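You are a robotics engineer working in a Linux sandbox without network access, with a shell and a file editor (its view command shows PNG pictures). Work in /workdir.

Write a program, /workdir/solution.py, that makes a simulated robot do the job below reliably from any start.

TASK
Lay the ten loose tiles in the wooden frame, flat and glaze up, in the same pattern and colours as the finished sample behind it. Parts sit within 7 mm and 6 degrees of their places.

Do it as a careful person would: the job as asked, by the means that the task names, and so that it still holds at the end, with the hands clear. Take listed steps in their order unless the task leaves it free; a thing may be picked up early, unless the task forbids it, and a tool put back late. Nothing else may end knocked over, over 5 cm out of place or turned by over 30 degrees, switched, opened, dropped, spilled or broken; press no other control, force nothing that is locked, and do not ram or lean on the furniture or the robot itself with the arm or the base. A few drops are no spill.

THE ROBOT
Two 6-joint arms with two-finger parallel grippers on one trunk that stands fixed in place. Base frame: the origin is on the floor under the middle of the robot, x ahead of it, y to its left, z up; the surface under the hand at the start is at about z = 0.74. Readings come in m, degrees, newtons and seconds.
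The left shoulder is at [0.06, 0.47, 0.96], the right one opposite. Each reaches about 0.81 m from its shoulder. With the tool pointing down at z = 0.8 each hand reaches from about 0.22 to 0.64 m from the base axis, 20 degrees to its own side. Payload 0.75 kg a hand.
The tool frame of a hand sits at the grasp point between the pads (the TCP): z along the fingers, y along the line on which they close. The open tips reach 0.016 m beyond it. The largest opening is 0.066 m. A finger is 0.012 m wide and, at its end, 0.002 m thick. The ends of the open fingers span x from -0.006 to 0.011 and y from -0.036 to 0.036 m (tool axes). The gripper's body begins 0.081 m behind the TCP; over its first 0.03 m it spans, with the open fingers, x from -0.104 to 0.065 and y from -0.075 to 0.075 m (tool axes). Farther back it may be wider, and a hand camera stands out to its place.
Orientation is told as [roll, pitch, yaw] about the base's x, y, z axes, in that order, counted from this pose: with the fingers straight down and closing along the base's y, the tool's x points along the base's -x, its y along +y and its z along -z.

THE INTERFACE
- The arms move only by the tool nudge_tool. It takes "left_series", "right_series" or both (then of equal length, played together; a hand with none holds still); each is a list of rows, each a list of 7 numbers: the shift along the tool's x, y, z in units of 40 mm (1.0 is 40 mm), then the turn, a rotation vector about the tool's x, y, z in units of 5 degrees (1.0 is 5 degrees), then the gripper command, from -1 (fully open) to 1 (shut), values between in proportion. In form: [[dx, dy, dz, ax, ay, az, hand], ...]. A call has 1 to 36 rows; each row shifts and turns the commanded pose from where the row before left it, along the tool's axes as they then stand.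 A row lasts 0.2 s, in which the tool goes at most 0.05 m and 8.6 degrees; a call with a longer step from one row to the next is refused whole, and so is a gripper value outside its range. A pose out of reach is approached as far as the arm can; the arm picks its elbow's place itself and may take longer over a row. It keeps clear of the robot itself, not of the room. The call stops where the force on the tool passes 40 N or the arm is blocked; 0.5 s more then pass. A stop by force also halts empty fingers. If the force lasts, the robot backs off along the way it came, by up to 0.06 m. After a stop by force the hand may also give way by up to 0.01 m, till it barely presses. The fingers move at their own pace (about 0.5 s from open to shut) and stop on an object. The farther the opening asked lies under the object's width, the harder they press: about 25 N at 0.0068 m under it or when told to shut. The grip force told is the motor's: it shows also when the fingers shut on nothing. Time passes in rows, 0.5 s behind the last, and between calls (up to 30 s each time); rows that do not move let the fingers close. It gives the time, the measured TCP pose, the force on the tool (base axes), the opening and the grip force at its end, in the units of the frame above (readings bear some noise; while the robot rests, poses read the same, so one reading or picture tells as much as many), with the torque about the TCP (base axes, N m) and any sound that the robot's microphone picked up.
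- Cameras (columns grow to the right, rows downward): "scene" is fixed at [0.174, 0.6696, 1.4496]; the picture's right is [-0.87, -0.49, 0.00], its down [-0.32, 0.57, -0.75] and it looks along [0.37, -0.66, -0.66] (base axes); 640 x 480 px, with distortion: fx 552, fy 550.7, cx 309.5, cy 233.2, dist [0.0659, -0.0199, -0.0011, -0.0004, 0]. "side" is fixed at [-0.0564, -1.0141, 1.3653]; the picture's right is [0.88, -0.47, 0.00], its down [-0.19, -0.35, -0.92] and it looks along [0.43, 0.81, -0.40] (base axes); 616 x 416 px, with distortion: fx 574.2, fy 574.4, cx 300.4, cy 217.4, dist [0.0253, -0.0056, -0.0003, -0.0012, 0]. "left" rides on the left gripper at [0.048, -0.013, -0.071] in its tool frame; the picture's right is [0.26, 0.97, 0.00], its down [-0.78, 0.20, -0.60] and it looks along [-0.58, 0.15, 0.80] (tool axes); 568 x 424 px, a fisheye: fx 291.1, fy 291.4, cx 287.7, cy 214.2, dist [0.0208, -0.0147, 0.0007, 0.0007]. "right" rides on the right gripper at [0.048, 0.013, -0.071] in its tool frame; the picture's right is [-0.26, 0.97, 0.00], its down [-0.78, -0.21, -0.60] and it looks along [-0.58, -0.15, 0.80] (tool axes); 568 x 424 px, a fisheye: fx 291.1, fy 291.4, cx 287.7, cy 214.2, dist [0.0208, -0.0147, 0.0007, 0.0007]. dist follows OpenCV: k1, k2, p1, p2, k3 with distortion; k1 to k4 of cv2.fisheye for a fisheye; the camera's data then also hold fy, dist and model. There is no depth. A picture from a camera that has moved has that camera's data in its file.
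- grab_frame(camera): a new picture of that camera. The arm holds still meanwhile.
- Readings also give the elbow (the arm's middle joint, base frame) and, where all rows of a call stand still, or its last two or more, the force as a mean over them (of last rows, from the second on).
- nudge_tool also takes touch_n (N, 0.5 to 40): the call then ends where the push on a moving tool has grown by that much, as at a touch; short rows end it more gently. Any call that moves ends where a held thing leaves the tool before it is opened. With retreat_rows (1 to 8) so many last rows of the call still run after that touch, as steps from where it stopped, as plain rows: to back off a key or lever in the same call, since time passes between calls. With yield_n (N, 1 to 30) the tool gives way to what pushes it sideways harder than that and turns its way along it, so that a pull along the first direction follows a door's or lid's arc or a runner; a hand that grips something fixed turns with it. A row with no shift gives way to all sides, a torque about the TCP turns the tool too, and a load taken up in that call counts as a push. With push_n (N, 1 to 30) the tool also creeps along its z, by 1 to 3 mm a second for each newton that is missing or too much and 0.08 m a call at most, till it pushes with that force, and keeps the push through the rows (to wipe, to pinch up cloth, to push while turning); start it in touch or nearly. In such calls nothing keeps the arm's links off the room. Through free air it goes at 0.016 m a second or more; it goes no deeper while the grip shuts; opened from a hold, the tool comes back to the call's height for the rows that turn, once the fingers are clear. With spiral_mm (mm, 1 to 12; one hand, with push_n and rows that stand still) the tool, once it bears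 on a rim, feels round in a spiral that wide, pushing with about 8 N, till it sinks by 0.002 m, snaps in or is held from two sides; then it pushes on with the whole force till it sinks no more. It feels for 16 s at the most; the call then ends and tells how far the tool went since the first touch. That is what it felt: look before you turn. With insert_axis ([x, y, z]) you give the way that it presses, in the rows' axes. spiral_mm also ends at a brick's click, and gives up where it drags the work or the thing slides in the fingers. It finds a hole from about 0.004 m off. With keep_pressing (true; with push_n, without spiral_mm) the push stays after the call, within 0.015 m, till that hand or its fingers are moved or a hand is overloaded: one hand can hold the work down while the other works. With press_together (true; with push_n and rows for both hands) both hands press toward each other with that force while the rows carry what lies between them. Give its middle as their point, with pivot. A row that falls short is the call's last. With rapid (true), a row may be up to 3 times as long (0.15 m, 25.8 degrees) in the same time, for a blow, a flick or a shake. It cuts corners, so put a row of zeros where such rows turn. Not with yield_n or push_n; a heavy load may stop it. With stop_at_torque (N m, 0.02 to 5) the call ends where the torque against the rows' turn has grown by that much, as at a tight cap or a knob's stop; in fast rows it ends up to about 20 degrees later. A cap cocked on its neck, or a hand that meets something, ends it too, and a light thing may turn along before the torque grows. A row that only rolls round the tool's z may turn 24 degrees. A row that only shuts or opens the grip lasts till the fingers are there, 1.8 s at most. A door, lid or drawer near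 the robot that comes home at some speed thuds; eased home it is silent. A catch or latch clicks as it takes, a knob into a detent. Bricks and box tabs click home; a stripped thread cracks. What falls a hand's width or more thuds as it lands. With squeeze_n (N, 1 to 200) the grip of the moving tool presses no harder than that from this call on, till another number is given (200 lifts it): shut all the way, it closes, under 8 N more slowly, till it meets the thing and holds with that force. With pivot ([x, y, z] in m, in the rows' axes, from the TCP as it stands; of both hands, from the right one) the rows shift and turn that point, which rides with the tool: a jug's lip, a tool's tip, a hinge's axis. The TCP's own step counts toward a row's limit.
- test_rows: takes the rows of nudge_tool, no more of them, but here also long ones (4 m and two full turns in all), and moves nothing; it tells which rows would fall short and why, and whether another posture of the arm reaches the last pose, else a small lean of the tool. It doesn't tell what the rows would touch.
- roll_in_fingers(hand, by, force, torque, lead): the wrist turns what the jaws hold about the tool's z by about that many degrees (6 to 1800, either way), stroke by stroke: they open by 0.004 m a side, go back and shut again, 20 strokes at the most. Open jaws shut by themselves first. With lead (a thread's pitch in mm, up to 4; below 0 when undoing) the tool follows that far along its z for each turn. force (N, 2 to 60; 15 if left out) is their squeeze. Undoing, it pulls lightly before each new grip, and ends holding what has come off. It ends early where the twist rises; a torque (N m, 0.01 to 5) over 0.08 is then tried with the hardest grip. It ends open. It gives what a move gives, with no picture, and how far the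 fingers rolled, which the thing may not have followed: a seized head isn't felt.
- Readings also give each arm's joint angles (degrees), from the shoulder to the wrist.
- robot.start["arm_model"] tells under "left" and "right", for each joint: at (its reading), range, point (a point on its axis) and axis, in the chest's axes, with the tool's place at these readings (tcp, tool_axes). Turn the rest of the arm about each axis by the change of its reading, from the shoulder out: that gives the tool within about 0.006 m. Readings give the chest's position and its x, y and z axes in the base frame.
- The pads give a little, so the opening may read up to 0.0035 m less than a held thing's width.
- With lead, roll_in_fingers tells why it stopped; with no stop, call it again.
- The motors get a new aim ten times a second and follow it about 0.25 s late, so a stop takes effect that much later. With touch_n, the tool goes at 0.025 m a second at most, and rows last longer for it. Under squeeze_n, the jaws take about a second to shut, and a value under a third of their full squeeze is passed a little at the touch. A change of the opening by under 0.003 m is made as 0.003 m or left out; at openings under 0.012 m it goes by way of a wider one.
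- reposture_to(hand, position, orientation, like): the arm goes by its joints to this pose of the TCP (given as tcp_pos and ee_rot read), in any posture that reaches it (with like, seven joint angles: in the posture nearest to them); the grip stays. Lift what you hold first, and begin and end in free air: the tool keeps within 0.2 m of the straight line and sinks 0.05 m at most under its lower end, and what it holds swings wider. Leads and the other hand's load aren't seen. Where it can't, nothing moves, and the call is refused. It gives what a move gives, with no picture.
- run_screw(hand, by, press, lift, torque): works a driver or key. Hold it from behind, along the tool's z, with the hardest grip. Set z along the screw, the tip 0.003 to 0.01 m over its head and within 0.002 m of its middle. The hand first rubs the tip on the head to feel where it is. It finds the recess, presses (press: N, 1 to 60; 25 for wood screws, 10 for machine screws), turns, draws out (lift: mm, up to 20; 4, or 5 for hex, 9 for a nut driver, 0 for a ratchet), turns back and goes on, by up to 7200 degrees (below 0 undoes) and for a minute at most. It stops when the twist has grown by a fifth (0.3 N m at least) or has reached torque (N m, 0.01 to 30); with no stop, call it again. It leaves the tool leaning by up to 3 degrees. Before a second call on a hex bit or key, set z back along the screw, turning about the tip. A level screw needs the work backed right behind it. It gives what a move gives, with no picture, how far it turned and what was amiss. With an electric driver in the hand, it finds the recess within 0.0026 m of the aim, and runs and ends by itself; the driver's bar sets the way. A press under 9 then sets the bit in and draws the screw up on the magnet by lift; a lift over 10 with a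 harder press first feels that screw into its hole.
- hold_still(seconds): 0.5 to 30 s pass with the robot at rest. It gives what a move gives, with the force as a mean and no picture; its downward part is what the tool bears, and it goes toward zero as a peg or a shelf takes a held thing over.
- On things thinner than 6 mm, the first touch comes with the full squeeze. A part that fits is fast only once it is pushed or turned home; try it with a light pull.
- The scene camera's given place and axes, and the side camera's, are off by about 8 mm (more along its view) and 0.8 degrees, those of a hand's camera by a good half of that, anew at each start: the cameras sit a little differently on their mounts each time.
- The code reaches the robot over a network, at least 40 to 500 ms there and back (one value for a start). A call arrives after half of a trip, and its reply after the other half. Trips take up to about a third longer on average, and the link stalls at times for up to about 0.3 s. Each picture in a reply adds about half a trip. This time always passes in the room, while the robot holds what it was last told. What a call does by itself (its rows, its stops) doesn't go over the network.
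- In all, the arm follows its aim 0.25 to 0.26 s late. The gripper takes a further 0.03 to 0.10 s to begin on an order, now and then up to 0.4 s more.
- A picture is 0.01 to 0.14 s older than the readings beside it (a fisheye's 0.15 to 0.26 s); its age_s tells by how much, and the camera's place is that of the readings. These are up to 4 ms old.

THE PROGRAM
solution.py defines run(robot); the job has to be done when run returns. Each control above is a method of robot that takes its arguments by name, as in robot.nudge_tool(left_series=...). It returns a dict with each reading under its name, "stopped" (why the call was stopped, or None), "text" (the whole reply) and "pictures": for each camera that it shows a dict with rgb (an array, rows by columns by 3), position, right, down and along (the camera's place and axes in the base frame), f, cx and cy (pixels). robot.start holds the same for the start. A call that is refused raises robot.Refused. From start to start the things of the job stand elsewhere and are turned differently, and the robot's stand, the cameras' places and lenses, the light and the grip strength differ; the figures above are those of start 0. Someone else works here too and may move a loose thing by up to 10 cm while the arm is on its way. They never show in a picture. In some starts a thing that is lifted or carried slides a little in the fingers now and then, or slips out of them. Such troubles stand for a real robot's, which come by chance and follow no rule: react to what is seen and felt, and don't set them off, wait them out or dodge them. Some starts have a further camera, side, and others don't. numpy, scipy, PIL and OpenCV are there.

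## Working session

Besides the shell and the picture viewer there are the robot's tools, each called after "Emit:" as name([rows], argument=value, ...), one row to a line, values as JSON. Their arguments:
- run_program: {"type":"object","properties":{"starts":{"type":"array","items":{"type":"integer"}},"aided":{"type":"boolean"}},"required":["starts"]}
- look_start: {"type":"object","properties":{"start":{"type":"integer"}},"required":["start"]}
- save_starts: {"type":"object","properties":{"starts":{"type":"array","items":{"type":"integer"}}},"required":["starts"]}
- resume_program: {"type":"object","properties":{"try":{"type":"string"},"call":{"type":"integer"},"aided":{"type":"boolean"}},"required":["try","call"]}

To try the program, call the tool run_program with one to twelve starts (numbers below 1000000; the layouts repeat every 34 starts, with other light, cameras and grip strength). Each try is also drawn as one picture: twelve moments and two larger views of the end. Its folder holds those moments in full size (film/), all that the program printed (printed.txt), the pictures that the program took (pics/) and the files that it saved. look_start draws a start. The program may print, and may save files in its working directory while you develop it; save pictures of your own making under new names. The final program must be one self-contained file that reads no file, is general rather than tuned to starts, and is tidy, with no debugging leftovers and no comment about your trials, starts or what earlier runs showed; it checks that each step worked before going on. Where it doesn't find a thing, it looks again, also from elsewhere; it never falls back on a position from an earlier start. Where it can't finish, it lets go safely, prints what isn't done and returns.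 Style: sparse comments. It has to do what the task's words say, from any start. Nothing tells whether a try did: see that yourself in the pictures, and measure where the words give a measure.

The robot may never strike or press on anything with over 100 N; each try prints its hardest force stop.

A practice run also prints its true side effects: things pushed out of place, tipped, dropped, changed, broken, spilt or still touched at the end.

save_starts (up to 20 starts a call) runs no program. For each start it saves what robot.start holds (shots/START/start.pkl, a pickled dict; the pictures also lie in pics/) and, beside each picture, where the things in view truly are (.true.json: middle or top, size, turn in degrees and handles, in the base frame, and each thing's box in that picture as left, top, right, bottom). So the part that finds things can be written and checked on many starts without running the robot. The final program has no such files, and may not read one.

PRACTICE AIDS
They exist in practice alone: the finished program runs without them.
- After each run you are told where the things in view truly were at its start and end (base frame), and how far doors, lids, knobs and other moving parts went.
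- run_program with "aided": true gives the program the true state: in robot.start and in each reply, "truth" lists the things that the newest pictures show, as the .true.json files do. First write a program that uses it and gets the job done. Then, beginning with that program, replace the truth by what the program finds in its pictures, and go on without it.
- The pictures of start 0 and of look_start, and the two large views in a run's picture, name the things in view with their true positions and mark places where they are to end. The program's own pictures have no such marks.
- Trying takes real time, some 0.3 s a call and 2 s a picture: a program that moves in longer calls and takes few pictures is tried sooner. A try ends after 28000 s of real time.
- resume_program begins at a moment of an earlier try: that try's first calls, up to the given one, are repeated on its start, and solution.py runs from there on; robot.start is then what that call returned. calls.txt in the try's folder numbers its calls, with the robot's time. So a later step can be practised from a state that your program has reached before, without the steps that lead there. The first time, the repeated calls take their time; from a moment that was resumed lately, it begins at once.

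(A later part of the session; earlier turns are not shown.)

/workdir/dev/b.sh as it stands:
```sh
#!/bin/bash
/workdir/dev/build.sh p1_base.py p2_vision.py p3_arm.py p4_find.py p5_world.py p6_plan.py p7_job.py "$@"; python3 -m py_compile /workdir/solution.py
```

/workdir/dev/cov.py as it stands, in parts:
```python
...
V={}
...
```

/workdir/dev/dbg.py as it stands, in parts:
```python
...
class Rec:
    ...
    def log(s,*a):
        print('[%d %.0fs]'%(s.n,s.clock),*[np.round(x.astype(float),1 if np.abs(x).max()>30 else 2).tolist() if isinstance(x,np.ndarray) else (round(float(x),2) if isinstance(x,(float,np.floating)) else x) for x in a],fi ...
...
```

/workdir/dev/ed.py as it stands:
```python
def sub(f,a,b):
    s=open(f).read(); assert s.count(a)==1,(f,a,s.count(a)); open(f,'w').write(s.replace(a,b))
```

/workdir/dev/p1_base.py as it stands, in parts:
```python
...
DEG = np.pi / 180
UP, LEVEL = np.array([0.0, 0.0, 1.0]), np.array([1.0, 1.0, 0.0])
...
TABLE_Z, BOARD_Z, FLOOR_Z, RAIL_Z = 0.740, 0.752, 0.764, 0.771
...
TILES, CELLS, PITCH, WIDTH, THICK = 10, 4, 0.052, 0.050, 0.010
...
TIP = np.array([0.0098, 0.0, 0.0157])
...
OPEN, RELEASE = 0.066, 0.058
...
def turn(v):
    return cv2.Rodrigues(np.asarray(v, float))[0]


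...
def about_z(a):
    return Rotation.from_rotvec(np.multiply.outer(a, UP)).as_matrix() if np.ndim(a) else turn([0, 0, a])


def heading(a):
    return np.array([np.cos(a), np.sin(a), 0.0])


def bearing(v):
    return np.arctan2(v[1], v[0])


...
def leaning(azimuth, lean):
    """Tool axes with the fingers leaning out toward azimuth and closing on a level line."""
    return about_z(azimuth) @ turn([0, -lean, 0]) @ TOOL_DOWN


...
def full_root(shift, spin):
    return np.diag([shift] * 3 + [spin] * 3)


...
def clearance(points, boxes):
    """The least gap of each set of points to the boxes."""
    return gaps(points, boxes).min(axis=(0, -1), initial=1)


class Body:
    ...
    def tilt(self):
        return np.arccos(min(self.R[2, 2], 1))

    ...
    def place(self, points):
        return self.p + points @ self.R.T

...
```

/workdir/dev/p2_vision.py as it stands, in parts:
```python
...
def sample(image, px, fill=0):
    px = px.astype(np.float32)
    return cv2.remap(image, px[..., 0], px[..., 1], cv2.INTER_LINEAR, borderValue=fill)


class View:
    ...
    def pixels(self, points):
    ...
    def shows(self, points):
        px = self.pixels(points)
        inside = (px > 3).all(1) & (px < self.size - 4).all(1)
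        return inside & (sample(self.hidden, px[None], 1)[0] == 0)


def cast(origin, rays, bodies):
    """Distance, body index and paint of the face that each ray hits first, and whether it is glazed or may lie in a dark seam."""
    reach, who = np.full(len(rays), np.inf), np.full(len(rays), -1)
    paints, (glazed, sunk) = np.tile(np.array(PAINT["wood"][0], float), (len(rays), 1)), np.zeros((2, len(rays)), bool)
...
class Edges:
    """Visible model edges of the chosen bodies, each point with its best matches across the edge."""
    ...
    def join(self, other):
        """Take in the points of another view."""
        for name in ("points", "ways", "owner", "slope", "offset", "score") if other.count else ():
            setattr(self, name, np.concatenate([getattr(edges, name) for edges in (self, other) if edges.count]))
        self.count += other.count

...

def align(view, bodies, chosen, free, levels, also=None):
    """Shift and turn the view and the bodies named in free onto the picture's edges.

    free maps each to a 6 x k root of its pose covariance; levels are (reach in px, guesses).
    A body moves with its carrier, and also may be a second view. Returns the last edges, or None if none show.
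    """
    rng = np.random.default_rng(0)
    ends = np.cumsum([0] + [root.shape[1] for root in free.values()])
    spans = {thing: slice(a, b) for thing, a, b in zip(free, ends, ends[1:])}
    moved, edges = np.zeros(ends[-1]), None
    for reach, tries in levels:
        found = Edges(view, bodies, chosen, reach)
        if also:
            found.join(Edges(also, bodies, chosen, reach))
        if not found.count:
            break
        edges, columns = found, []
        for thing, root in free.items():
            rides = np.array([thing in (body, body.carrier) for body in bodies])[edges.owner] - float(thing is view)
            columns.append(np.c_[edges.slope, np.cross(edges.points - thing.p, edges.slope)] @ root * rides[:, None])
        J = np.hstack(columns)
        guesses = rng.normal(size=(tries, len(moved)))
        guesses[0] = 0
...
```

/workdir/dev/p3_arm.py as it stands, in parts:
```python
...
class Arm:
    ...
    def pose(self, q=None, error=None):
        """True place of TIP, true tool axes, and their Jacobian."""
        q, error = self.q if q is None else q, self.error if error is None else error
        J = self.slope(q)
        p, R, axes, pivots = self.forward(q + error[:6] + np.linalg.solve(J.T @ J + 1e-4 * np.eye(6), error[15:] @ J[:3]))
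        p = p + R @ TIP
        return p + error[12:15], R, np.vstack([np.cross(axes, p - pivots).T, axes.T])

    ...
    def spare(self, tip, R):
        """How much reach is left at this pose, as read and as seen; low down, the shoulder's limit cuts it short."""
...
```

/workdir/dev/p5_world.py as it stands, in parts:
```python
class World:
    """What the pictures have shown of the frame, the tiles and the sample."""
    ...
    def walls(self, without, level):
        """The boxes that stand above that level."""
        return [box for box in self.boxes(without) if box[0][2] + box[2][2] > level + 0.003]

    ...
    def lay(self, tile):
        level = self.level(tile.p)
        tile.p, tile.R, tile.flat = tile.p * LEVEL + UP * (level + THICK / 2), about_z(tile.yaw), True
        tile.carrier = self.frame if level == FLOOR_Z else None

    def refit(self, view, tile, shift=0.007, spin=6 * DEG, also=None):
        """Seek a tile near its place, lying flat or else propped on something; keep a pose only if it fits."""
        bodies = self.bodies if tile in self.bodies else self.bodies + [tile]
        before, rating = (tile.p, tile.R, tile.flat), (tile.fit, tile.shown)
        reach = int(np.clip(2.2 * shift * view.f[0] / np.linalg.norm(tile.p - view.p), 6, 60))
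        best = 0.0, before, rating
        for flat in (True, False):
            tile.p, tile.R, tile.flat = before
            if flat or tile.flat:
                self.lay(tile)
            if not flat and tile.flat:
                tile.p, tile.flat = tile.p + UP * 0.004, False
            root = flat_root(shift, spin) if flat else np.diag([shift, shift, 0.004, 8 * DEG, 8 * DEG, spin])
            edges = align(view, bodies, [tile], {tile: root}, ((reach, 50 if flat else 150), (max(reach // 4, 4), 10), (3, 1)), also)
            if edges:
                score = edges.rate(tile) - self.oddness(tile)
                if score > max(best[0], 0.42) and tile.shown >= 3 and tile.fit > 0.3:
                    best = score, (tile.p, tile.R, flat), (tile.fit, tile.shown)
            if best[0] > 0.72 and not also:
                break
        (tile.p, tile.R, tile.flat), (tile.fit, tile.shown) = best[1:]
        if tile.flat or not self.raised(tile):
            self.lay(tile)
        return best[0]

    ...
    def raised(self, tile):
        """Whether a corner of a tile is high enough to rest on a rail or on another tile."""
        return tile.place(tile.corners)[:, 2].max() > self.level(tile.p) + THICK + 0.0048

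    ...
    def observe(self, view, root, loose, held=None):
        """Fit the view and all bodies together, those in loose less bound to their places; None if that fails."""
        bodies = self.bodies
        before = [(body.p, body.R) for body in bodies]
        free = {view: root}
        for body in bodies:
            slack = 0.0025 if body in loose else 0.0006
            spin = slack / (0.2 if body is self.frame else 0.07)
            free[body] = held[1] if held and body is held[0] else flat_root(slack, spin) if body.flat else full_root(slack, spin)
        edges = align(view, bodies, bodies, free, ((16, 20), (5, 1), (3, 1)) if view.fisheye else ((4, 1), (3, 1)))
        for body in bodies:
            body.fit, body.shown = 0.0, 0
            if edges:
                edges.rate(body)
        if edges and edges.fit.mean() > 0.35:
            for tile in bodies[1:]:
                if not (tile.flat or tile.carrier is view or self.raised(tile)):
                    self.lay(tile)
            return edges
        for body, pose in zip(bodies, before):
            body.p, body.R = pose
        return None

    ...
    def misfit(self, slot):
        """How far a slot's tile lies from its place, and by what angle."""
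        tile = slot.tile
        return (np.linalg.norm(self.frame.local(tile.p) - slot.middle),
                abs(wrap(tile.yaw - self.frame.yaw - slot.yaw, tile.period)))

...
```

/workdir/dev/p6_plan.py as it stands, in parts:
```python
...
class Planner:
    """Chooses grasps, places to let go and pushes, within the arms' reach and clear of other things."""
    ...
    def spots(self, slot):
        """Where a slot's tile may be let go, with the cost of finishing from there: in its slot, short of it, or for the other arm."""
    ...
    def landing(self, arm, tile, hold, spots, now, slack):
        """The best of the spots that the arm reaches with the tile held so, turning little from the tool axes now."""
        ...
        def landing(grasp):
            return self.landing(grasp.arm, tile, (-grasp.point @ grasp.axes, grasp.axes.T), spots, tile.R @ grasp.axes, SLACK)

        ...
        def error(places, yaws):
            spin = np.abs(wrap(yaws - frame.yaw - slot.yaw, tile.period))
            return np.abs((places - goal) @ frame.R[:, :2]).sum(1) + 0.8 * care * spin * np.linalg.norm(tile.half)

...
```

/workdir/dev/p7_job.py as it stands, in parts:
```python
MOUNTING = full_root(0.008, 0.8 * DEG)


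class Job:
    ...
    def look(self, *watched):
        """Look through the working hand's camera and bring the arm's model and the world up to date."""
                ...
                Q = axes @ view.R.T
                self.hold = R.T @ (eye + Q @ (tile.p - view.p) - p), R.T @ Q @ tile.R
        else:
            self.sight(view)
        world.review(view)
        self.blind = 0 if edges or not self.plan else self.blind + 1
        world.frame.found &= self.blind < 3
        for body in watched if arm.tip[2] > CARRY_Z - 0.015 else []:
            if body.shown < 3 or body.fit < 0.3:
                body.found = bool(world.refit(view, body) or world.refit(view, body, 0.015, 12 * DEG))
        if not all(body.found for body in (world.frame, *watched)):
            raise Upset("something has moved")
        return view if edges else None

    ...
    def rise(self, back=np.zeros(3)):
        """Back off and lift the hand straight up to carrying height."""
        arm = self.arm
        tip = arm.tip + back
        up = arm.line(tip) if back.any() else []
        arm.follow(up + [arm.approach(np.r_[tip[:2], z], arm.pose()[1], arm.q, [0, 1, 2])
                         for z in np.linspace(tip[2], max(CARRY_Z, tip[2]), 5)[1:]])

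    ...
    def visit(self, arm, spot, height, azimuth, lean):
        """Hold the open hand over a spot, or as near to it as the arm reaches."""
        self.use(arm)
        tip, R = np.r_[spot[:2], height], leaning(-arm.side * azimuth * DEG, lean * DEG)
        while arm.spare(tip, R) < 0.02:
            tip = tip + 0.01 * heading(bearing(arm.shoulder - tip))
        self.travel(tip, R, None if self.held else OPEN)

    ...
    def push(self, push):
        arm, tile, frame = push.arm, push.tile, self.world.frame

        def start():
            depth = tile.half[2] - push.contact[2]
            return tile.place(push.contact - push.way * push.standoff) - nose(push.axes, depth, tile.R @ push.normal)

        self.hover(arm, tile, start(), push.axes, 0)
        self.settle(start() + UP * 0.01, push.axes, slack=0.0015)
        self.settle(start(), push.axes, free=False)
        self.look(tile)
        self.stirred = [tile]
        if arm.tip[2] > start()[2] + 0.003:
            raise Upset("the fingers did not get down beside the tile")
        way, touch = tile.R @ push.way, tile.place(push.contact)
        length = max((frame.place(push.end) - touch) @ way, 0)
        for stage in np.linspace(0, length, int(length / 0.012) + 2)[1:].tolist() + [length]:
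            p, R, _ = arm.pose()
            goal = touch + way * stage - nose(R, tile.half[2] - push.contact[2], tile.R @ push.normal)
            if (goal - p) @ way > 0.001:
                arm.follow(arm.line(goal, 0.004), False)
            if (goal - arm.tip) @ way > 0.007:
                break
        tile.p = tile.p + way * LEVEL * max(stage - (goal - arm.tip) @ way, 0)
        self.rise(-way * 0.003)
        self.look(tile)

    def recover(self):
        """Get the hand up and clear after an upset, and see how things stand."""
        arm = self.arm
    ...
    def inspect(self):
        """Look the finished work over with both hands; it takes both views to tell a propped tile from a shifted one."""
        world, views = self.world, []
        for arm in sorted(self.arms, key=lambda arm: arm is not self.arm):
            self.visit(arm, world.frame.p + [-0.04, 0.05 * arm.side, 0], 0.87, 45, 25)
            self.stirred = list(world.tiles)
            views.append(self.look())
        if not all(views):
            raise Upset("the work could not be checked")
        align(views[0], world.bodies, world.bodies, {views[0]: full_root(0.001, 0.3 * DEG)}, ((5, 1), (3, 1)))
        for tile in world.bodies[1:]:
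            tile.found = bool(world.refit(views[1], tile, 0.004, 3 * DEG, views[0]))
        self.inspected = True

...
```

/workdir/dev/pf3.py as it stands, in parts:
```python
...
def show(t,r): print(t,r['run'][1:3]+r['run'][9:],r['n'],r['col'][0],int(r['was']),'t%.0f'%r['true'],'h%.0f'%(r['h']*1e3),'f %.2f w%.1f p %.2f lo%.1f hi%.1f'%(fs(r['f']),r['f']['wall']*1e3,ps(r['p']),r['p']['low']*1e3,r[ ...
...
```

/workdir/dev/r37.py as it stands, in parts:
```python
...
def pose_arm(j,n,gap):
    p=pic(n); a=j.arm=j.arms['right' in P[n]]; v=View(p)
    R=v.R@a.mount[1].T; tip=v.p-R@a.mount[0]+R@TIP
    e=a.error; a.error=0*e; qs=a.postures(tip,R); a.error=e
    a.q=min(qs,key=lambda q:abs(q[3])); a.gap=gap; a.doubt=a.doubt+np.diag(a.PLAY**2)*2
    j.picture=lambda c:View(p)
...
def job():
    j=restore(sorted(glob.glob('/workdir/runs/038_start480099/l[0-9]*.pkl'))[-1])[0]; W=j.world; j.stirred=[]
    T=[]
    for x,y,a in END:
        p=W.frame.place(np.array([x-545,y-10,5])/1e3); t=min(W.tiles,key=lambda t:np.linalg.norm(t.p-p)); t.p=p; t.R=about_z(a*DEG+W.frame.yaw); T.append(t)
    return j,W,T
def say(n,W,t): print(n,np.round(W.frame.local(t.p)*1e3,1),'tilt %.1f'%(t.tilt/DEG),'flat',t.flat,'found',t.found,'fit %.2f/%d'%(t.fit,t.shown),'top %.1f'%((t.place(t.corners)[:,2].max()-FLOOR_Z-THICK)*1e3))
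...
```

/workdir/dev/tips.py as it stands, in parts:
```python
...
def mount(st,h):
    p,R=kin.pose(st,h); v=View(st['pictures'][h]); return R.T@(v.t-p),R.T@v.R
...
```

View /workdir/view/a.png

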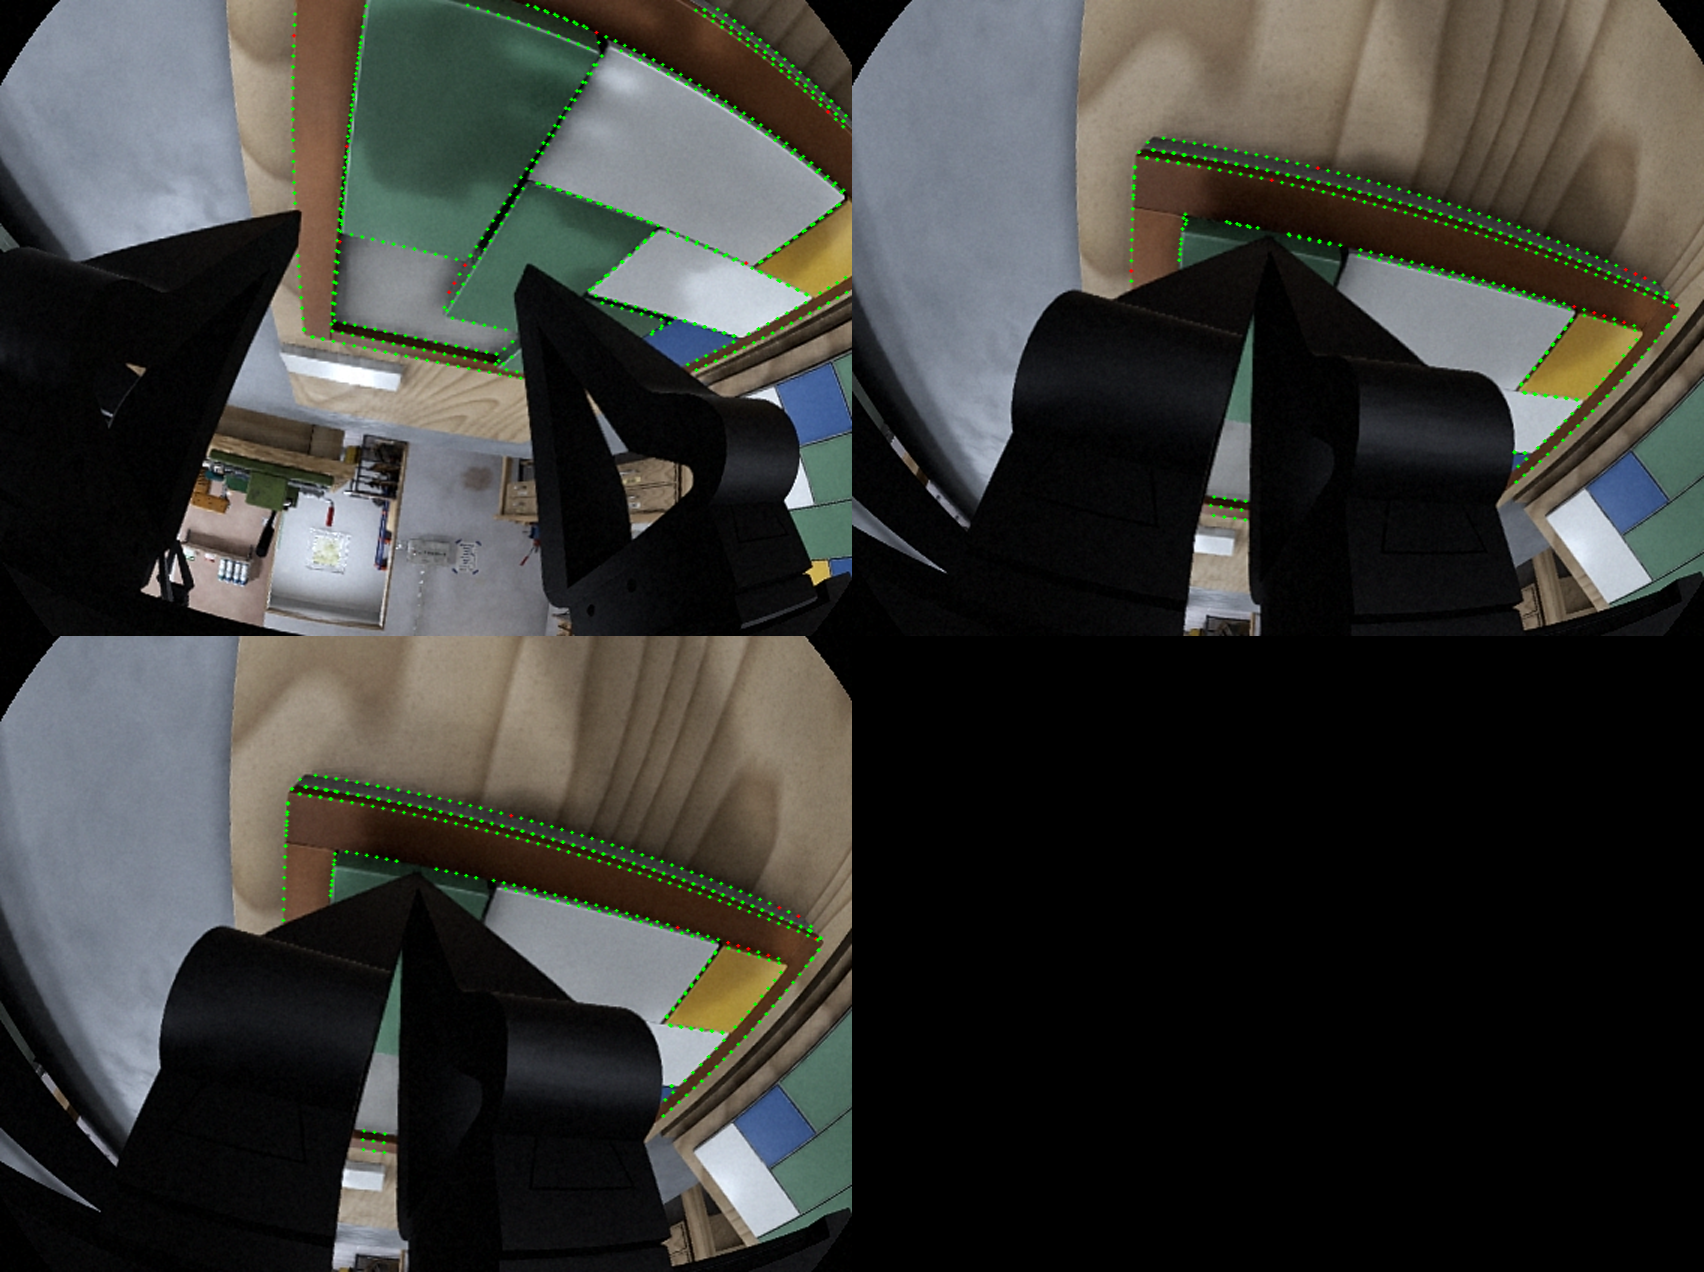

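```bash
cd /workdir/dev && cat > tmp_e.py <<'E'
from ed import sub
sub('p2_vision.py','def align(view, bodies, chosen, free, levels, also=None):','def align(view, bodies, chosen, free, levels, also=()):')
sub('p2_vision.py','A body moves with its carrier, and also may be a second view. Returns the last edges, or None if none show.','A body moves with its carrier, and also holds further views. Returns the last edges, or None if none show.')
sub('p2_vision.py','''        if also:
            found.join(Edges(also, bodies, chosen, reach))
''','''        for other in also:
            found.join(Edges(other, bodies, chosen, reach))
''')
sub('p2_vision.py','''        return inside & (sample(self.hidden, px[None], 1)[0] == 0)
''','''        return inside & (sample(self.hidden, px[None], 1)[0] == 0)

    def covers(self, tile):
        """Whether enough of a tile's top shows to judge its tilt."""
        return self.shows(tile.place(tile.rim + UP * THICK / 2)).mean() > 0.6
''')
sub('p5_world.py','def refit(self, view, tile, shift=0.007, spin=6 * DEG, also=None):','def refit(self, view, tile, shift=0.007, spin=6 * DEG, also=()):')
sub('p5_world.py','''                if not (tile.flat or tile.carrier is view or self.raised(tile)):
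''','''                if not (tile.flat or tile.carrier is view or self.raised(tile)) and view.covers(tile):
''')
sub('p7_job.py','''        """Look the finished work over with both hands; it takes both views to tell a propped tile from a shifted one."""
        world, views = self.world, []
        for arm in sorted(self.arms, key=lambda arm: arm is not self.arm):
            self.visit(arm, world.frame.p + [-0.04, 0.05 * arm.side, 0], 0.87, 45, 25)
''','''        """Look the finished work over with both hands; it takes views from both sides to tell a propped tile from a shifted one."""
        world, views = self.world, []
        for arm, (x, y, *stance) in itertools.product(sorted(self.arms, key=lambda arm: arm is not self.arm), INSPECTION):
            self.visit(arm, world.frame.p + [x, y * arm.side, 0], *stance)
''')
sub('p7_job.py','''        align(views[0], world.bodies, world.bodies, {views[0]: full_root(0.001, 0.3 * DEG)}, ((5, 1), (3, 1)))
''','''        for view in views[:-1]:
            align(view, world.bodies, world.bodies, {view: full_root(0.001, 0.3 * DEG)}, ((5, 1), (3, 1)))
''')
sub('p7_job.py','world.refit(views[1], tile, 0.004, 3 * DEG, views[0])','world.refit(views[-1], tile, 0.004, 3 * DEG, views[:-1])')
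sub('p7_job.py','''MOUNTING = full_root(0.008, 0.8 * DEG)
''','''MOUNTING = full_root(0.008, 0.8 * DEG)
INSPECTION = ((-0.04, 0.05, 0.87, 45, 25), (-0.14, 0.09, 0.9, 45, 35))
''')
E
python tmp_e.py && cat > o_leave.py <<'E'
_berth, _snug, _set, _open, _insp = Planner.berth, Planner.snug, Job.set_down, Job.open_slots, Job.inspect
BAD = {'slot': None, 'seen': [], 'frozen': [], 'first': True}
def berth(self, slot):
    b, room = _berth(self, slot)
    return (b + BAD['off'], room) if BAD['slot'] is slot else (b, room)
def snug(self, arm, slot, landing, hold):
    return landing if BAD['slot'] is slot else _snug(self, arm, slot, landing, hold)
def set_down(self, slot):
    plan, w = self.plan, self.world
    rng = BAD.setdefault('rng', np.random.default_rng(int(abs(self.arms[0].error[0]) * 1e9)))
    l = plan.landing(self.arm, self.held, self.hold, plan.spots(slot), self.arm.pose()[1], 0.0015)
    if slot in BAD['seen'] or not l.lined or l.cost > 0.9 or not BAD['first'] or len(BAD['frozen']) >= 3:
        return _set(self, slot)
    BAD['seen'].append(slot)
    if rng.random() > 0.4: return _set(self, slot)
    b = _berth(plan, slot)[0]; opts = []; over = rng.uniform(0.001, 0.0025)
    for k in range(4):
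        way = heading(k * np.pi / 2)
        for d in np.arange(0.002, 0.010, 0.0005):
            if clearance(b + way * d + slot.tile.rim @ about_z(w.frame.yaw + slot.yaw).T - UP * 0.02, w.walls(slot.tile, FLOOR_Z)) < -over:
                opts.append(way * d); break
    if not opts: return _set(self, slot)
    BAD['slot'], BAD['off'] = slot, opts[rng.integers(len(opts))]
    self.robot.log('BAD', BAD['off'] * 1e3)
    try: _set(self, slot)
    finally: BAD['slot'] = None
    if w.misfit(slot)[0] < 0.009 and not slot.tile.flat: BAD['frozen'].append(slot)
def open_slots(self):
    _open(self)
    for slot in BAD['frozen']: slot.done = True
    return [slot for slot in self.plan.slots if not slot.done]
def inspect(self):
    global INSPECTION
    keep = INSPECTION
    if BAD['first']:
        BAD['first'], BAD['frozen'] = False, []
        for tile in self.world.tiles: self.world.lay(tile)
        self.robot.log('FIRST')
        INSPECTION = keep + ((-0.11, 0.05, 0.86, 45, 25),)
    try: _insp(self)
    finally: INSPECTION = keep
Planner.berth, Planner.snug, Job.set_down, Job.open_slots, Job.inspect = berth, snug, set_down, open_slots, inspect
E
./b.sh h1.py o_leave.py && python r37.py && grep -n "also" p?_*.py
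```

```text
370 [-78.4  53.5   7.4] tilt 4.0 flat False found True fit 0.74/30 top 6.2
372 [-79.3  55.1   5. ] tilt 0.0 flat True found True fit 0.60/4 top 0.0
374 [-79.5  55.2   5. ] tilt 0.0 flat True found True fit 0.56/4 top 0.0
p2_vision.py:212:def align(view, bodies, chosen, free, levels, also=()):
p2_vision.py:216:    A body moves with its carrier, and also holds further views. Returns the last edges, or None if none show.
p2_vision.py:224:        for other in also:
p5_world.py:33:    def refit(self, view, tile, shift=0.007, spin=6 * DEG, also=()):
p5_world.py:46:            edges = align(view, bodies, [tile], {tile: root}, ((reach, 50 if flat else 150), (max(reach // 4, 4), 10), (3, 1)), also)
p5_world.py:51:            if best[0] > 0.72 and not also:
```

```bash
cd /workdir/dev && cat > tmp_e.py <<'E'
from r37 import *
import traceback
j,W,T=job(); g=T[0]; T[1].found=T[5].found=False
g.p=g.p-[0,0.002,0]; j.stirred=[g]
_r=World.refit
def rf(w,view,t,*a,**k):
    c=traceback.extract_stack()[-2].name
    if t is g: say('  before refit from '+c,w,t); print('   covers',view.shows(t.place(t.rim+UP*THICK/2)).mean())
    r=_r(w,view,t,*a,**k)
    if t is g: say('  after %.2f'%r,w,t)
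    return r
World.refit=rf
for n,gap in((370,RELEASE),(372,0),(374,0)):
    pose_arm(j,n,gap); j.look(g); say(n,W,g)
E
python tmp_e.py
```

```text
  before refit from look [-78.  53.   5.] tilt 0.0 flat True found True fit 0.87/10 top 0.0
   covers 0.9
  after 0.76 [-78.5  55.    7.4] tilt 4.0 flat False found True fit 0.73/30 top 6.2
370 [-78.4  53.5   7.4] tilt 4.0 flat False found True fit 0.74/30 top 6.2
  before refit from look [-78.4  53.    7.7] tilt 4.2 flat False found True fit 0.74/2 top 6.7
   covers 0.05
  after 0.68 [-79.3  55.1   5. ] tilt 0.0 flat True found True fit 0.60/4 top 0.0
372 [-79.3  55.1   5. ] tilt 0.0 flat True found True fit 0.60/4 top 0.0
374 [-79.5  55.2   5. ] tilt 0.0 flat True found True fit 0.56/4 top 0.0
```

```bash
cd /workdir/dev && cat > tmp_e.py <<'E'
from cov import *
for dx,h,az,lean in itertools.product((0,-0.02,-0.04),(0.83,0.85),(45,),(15,25,35)):
    C=[];S=[]
    for far in(0,0.05):
      for arm in j.arms:
        for t in W.tiles:
            tip,R=np.r_[t.p[:2]+[dx,0],h],leaning(-arm.side*az*DEG,lean*DEG)
            while arm.spare(tip+[far,0,0],R)<0.02: tip=tip+0.01*heading(bearing(arm.shoulder-tip-[far,0,0]))
            v=V[arm.name]; e=arm.error
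            v.p,v.R=tip+R@(arm.mount[0]+e[6:9]-TIP),R@turn(e[9:12])@arm.mount[1]
            C.append(v.shows(t.place(t.rim+UP*THICK/2)).mean()); S.append(np.linalg.norm(v.pixels(t.p+UP*0.005)-v.pixels(t.p+UP*0.012)))
    print(dx,h,az,lean,'cov min %.2f mean %.2f n<.6 %d'%(min(C),np.mean(C),(np.array(C)<=.6).sum()),'px %.1f'%np.mean(S))
E
python tmp_e.py
```

```text
0 0.83 45 15 cov min 0.55 mean 0.97 n<.6 1 px 7.3
0 0.83 45 25 cov min 0.75 mean 0.97 n<.6 0 px 8.2
0 0.83 45 35 cov min 0.68 mean 0.91 n<.6 0 px 9.6
0 0.85 45 15 cov min 0.80 mean 0.99 n<.6 0 px 6.4
0 0.85 45 25 cov min 0.68 mean 0.95 n<.6 0 px 7.0
0 0.85 45 35 cov min 0.60 mean 0.84 n<.6 2 px 8.1
-0.02 0.83 45 15 cov min 0.47 mean 0.98 n<.6 1 px 7.4
-0.02 0.83 45 25 cov min 0.92 mean 0.99 n<.6 0 px 8.3
-0.02 0.83 45 35 cov min 0.83 mean 0.98 n<.6 0 px 9.6
-0.02 0.85 45 15 cov min 0.97 mean 1.00 n<.6 0 px 6.5
-0.02 0.85 45 25 cov min 0.83 mean 0.99 n<.6 0 px 7.2
-0.02 0.85 45 35 cov min 0.73 mean 0.94 n<.6 0 px 8.2
-0.04 0.83 45 15 cov min 0.60 mean 0.95 n<.6 1 px 7.5
-0.04 0.83 45 25 cov min 0.83 mean 0.99 n<.6 0 px 8.4
-0.04 0.83 45 35 cov min 1.00 mean 1.00 n<.6 0 px 9.5
-0.04 0.85 45 15 cov min 0.90 mean 0.99 n<.6 0 px 6.6
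-0.04 0.85 45 25 cov min 0.93 mean 1.00 n<.6 0 px 7.3
-0.04 0.85 45 35 cov min 0.92 mean 0.99 n<.6 0 px 8.3
```

```bash
cd /workdir/dev && cat > tmp_e.py <<'E'
from ed import sub
sub('p7_job.py','''            if body.shown < 3 or body.fit < 0.3:
''','''            if (body.shown < 3 or body.fit < 0.3) and (body.flat or view.covers(body)):
''')
sub('p7_job.py','''        arm, tile, frame = push.arm, push.tile, self.world.frame

''','''        arm, tile, frame, propped = push.arm, push.tile, self.world.frame, not push.tile.flat

''')
sub('p7_job.py','''        self.rise(-way * 0.003)
        self.look(tile)
''','''        self.rise(-way * 0.003)
        if propped:
            self.visit(arm, tile.p - [0.03, 0, 0], 0.84, 45, 25)  # the shut fingers would hide whether it has dropped
        self.look(tile)
''')
E
python tmp_e.py && python r37.py && ./b.sh h1.py o_leave.py
```

```text
370 [-78.4  53.5   7.4] tilt 4.0 flat False found True fit 0.74/30 top 6.2
372 [-78.4  53.    7.7] tilt 4.2 flat False found True fit 0.74/2 top 6.7
374 [-78.5  52.4   7.5] tilt 2.8 flat False found True fit 0.76/3 top 5.2
```

```bash
cd /workdir/dev && cat > tmp_e.py <<'E'
from ed import sub
sub('p2_vision.py','''    def covers(self, tile):
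        """Whether enough of a tile's top shows to judge its tilt."""
        return self.shows(tile.place(tile.rim + UP * THICK / 2)).mean() > 0.6
''','''    def judges(self, body):
        """Whether the view may revise a body's pose; a propped tile has to show most of its top for that."""
        return body.flat or self.shows(body.place(body.rim + UP * THICK / 2)).mean() > 0.6
''')
sub('p5_world.py','and view.covers(tile):','and view.judges(tile):')
sub('p5_world.py','slack = 0.0025 if body in loose else 0.0006','slack = 0.0025 if body in loose and view.judges(body) else 0.0006')
sub('p7_job.py','and (body.flat or view.covers(body)):','and view.judges(body):')
E
python tmp_e.py && python r37.py && ./b.sh h1.py o_leave.py
```

```text
370 [-78.4  53.5   7.4] tilt 4.0 flat False found True fit 0.74/30 top 6.2
372 [-78.4  53.    7.6] tilt 4.2 flat False found True fit 0.70/3 top 6.6
374 [-78.4  53.1   7.6] tilt 4.0 flat False found True fit 0.67/3 top 6.4
```

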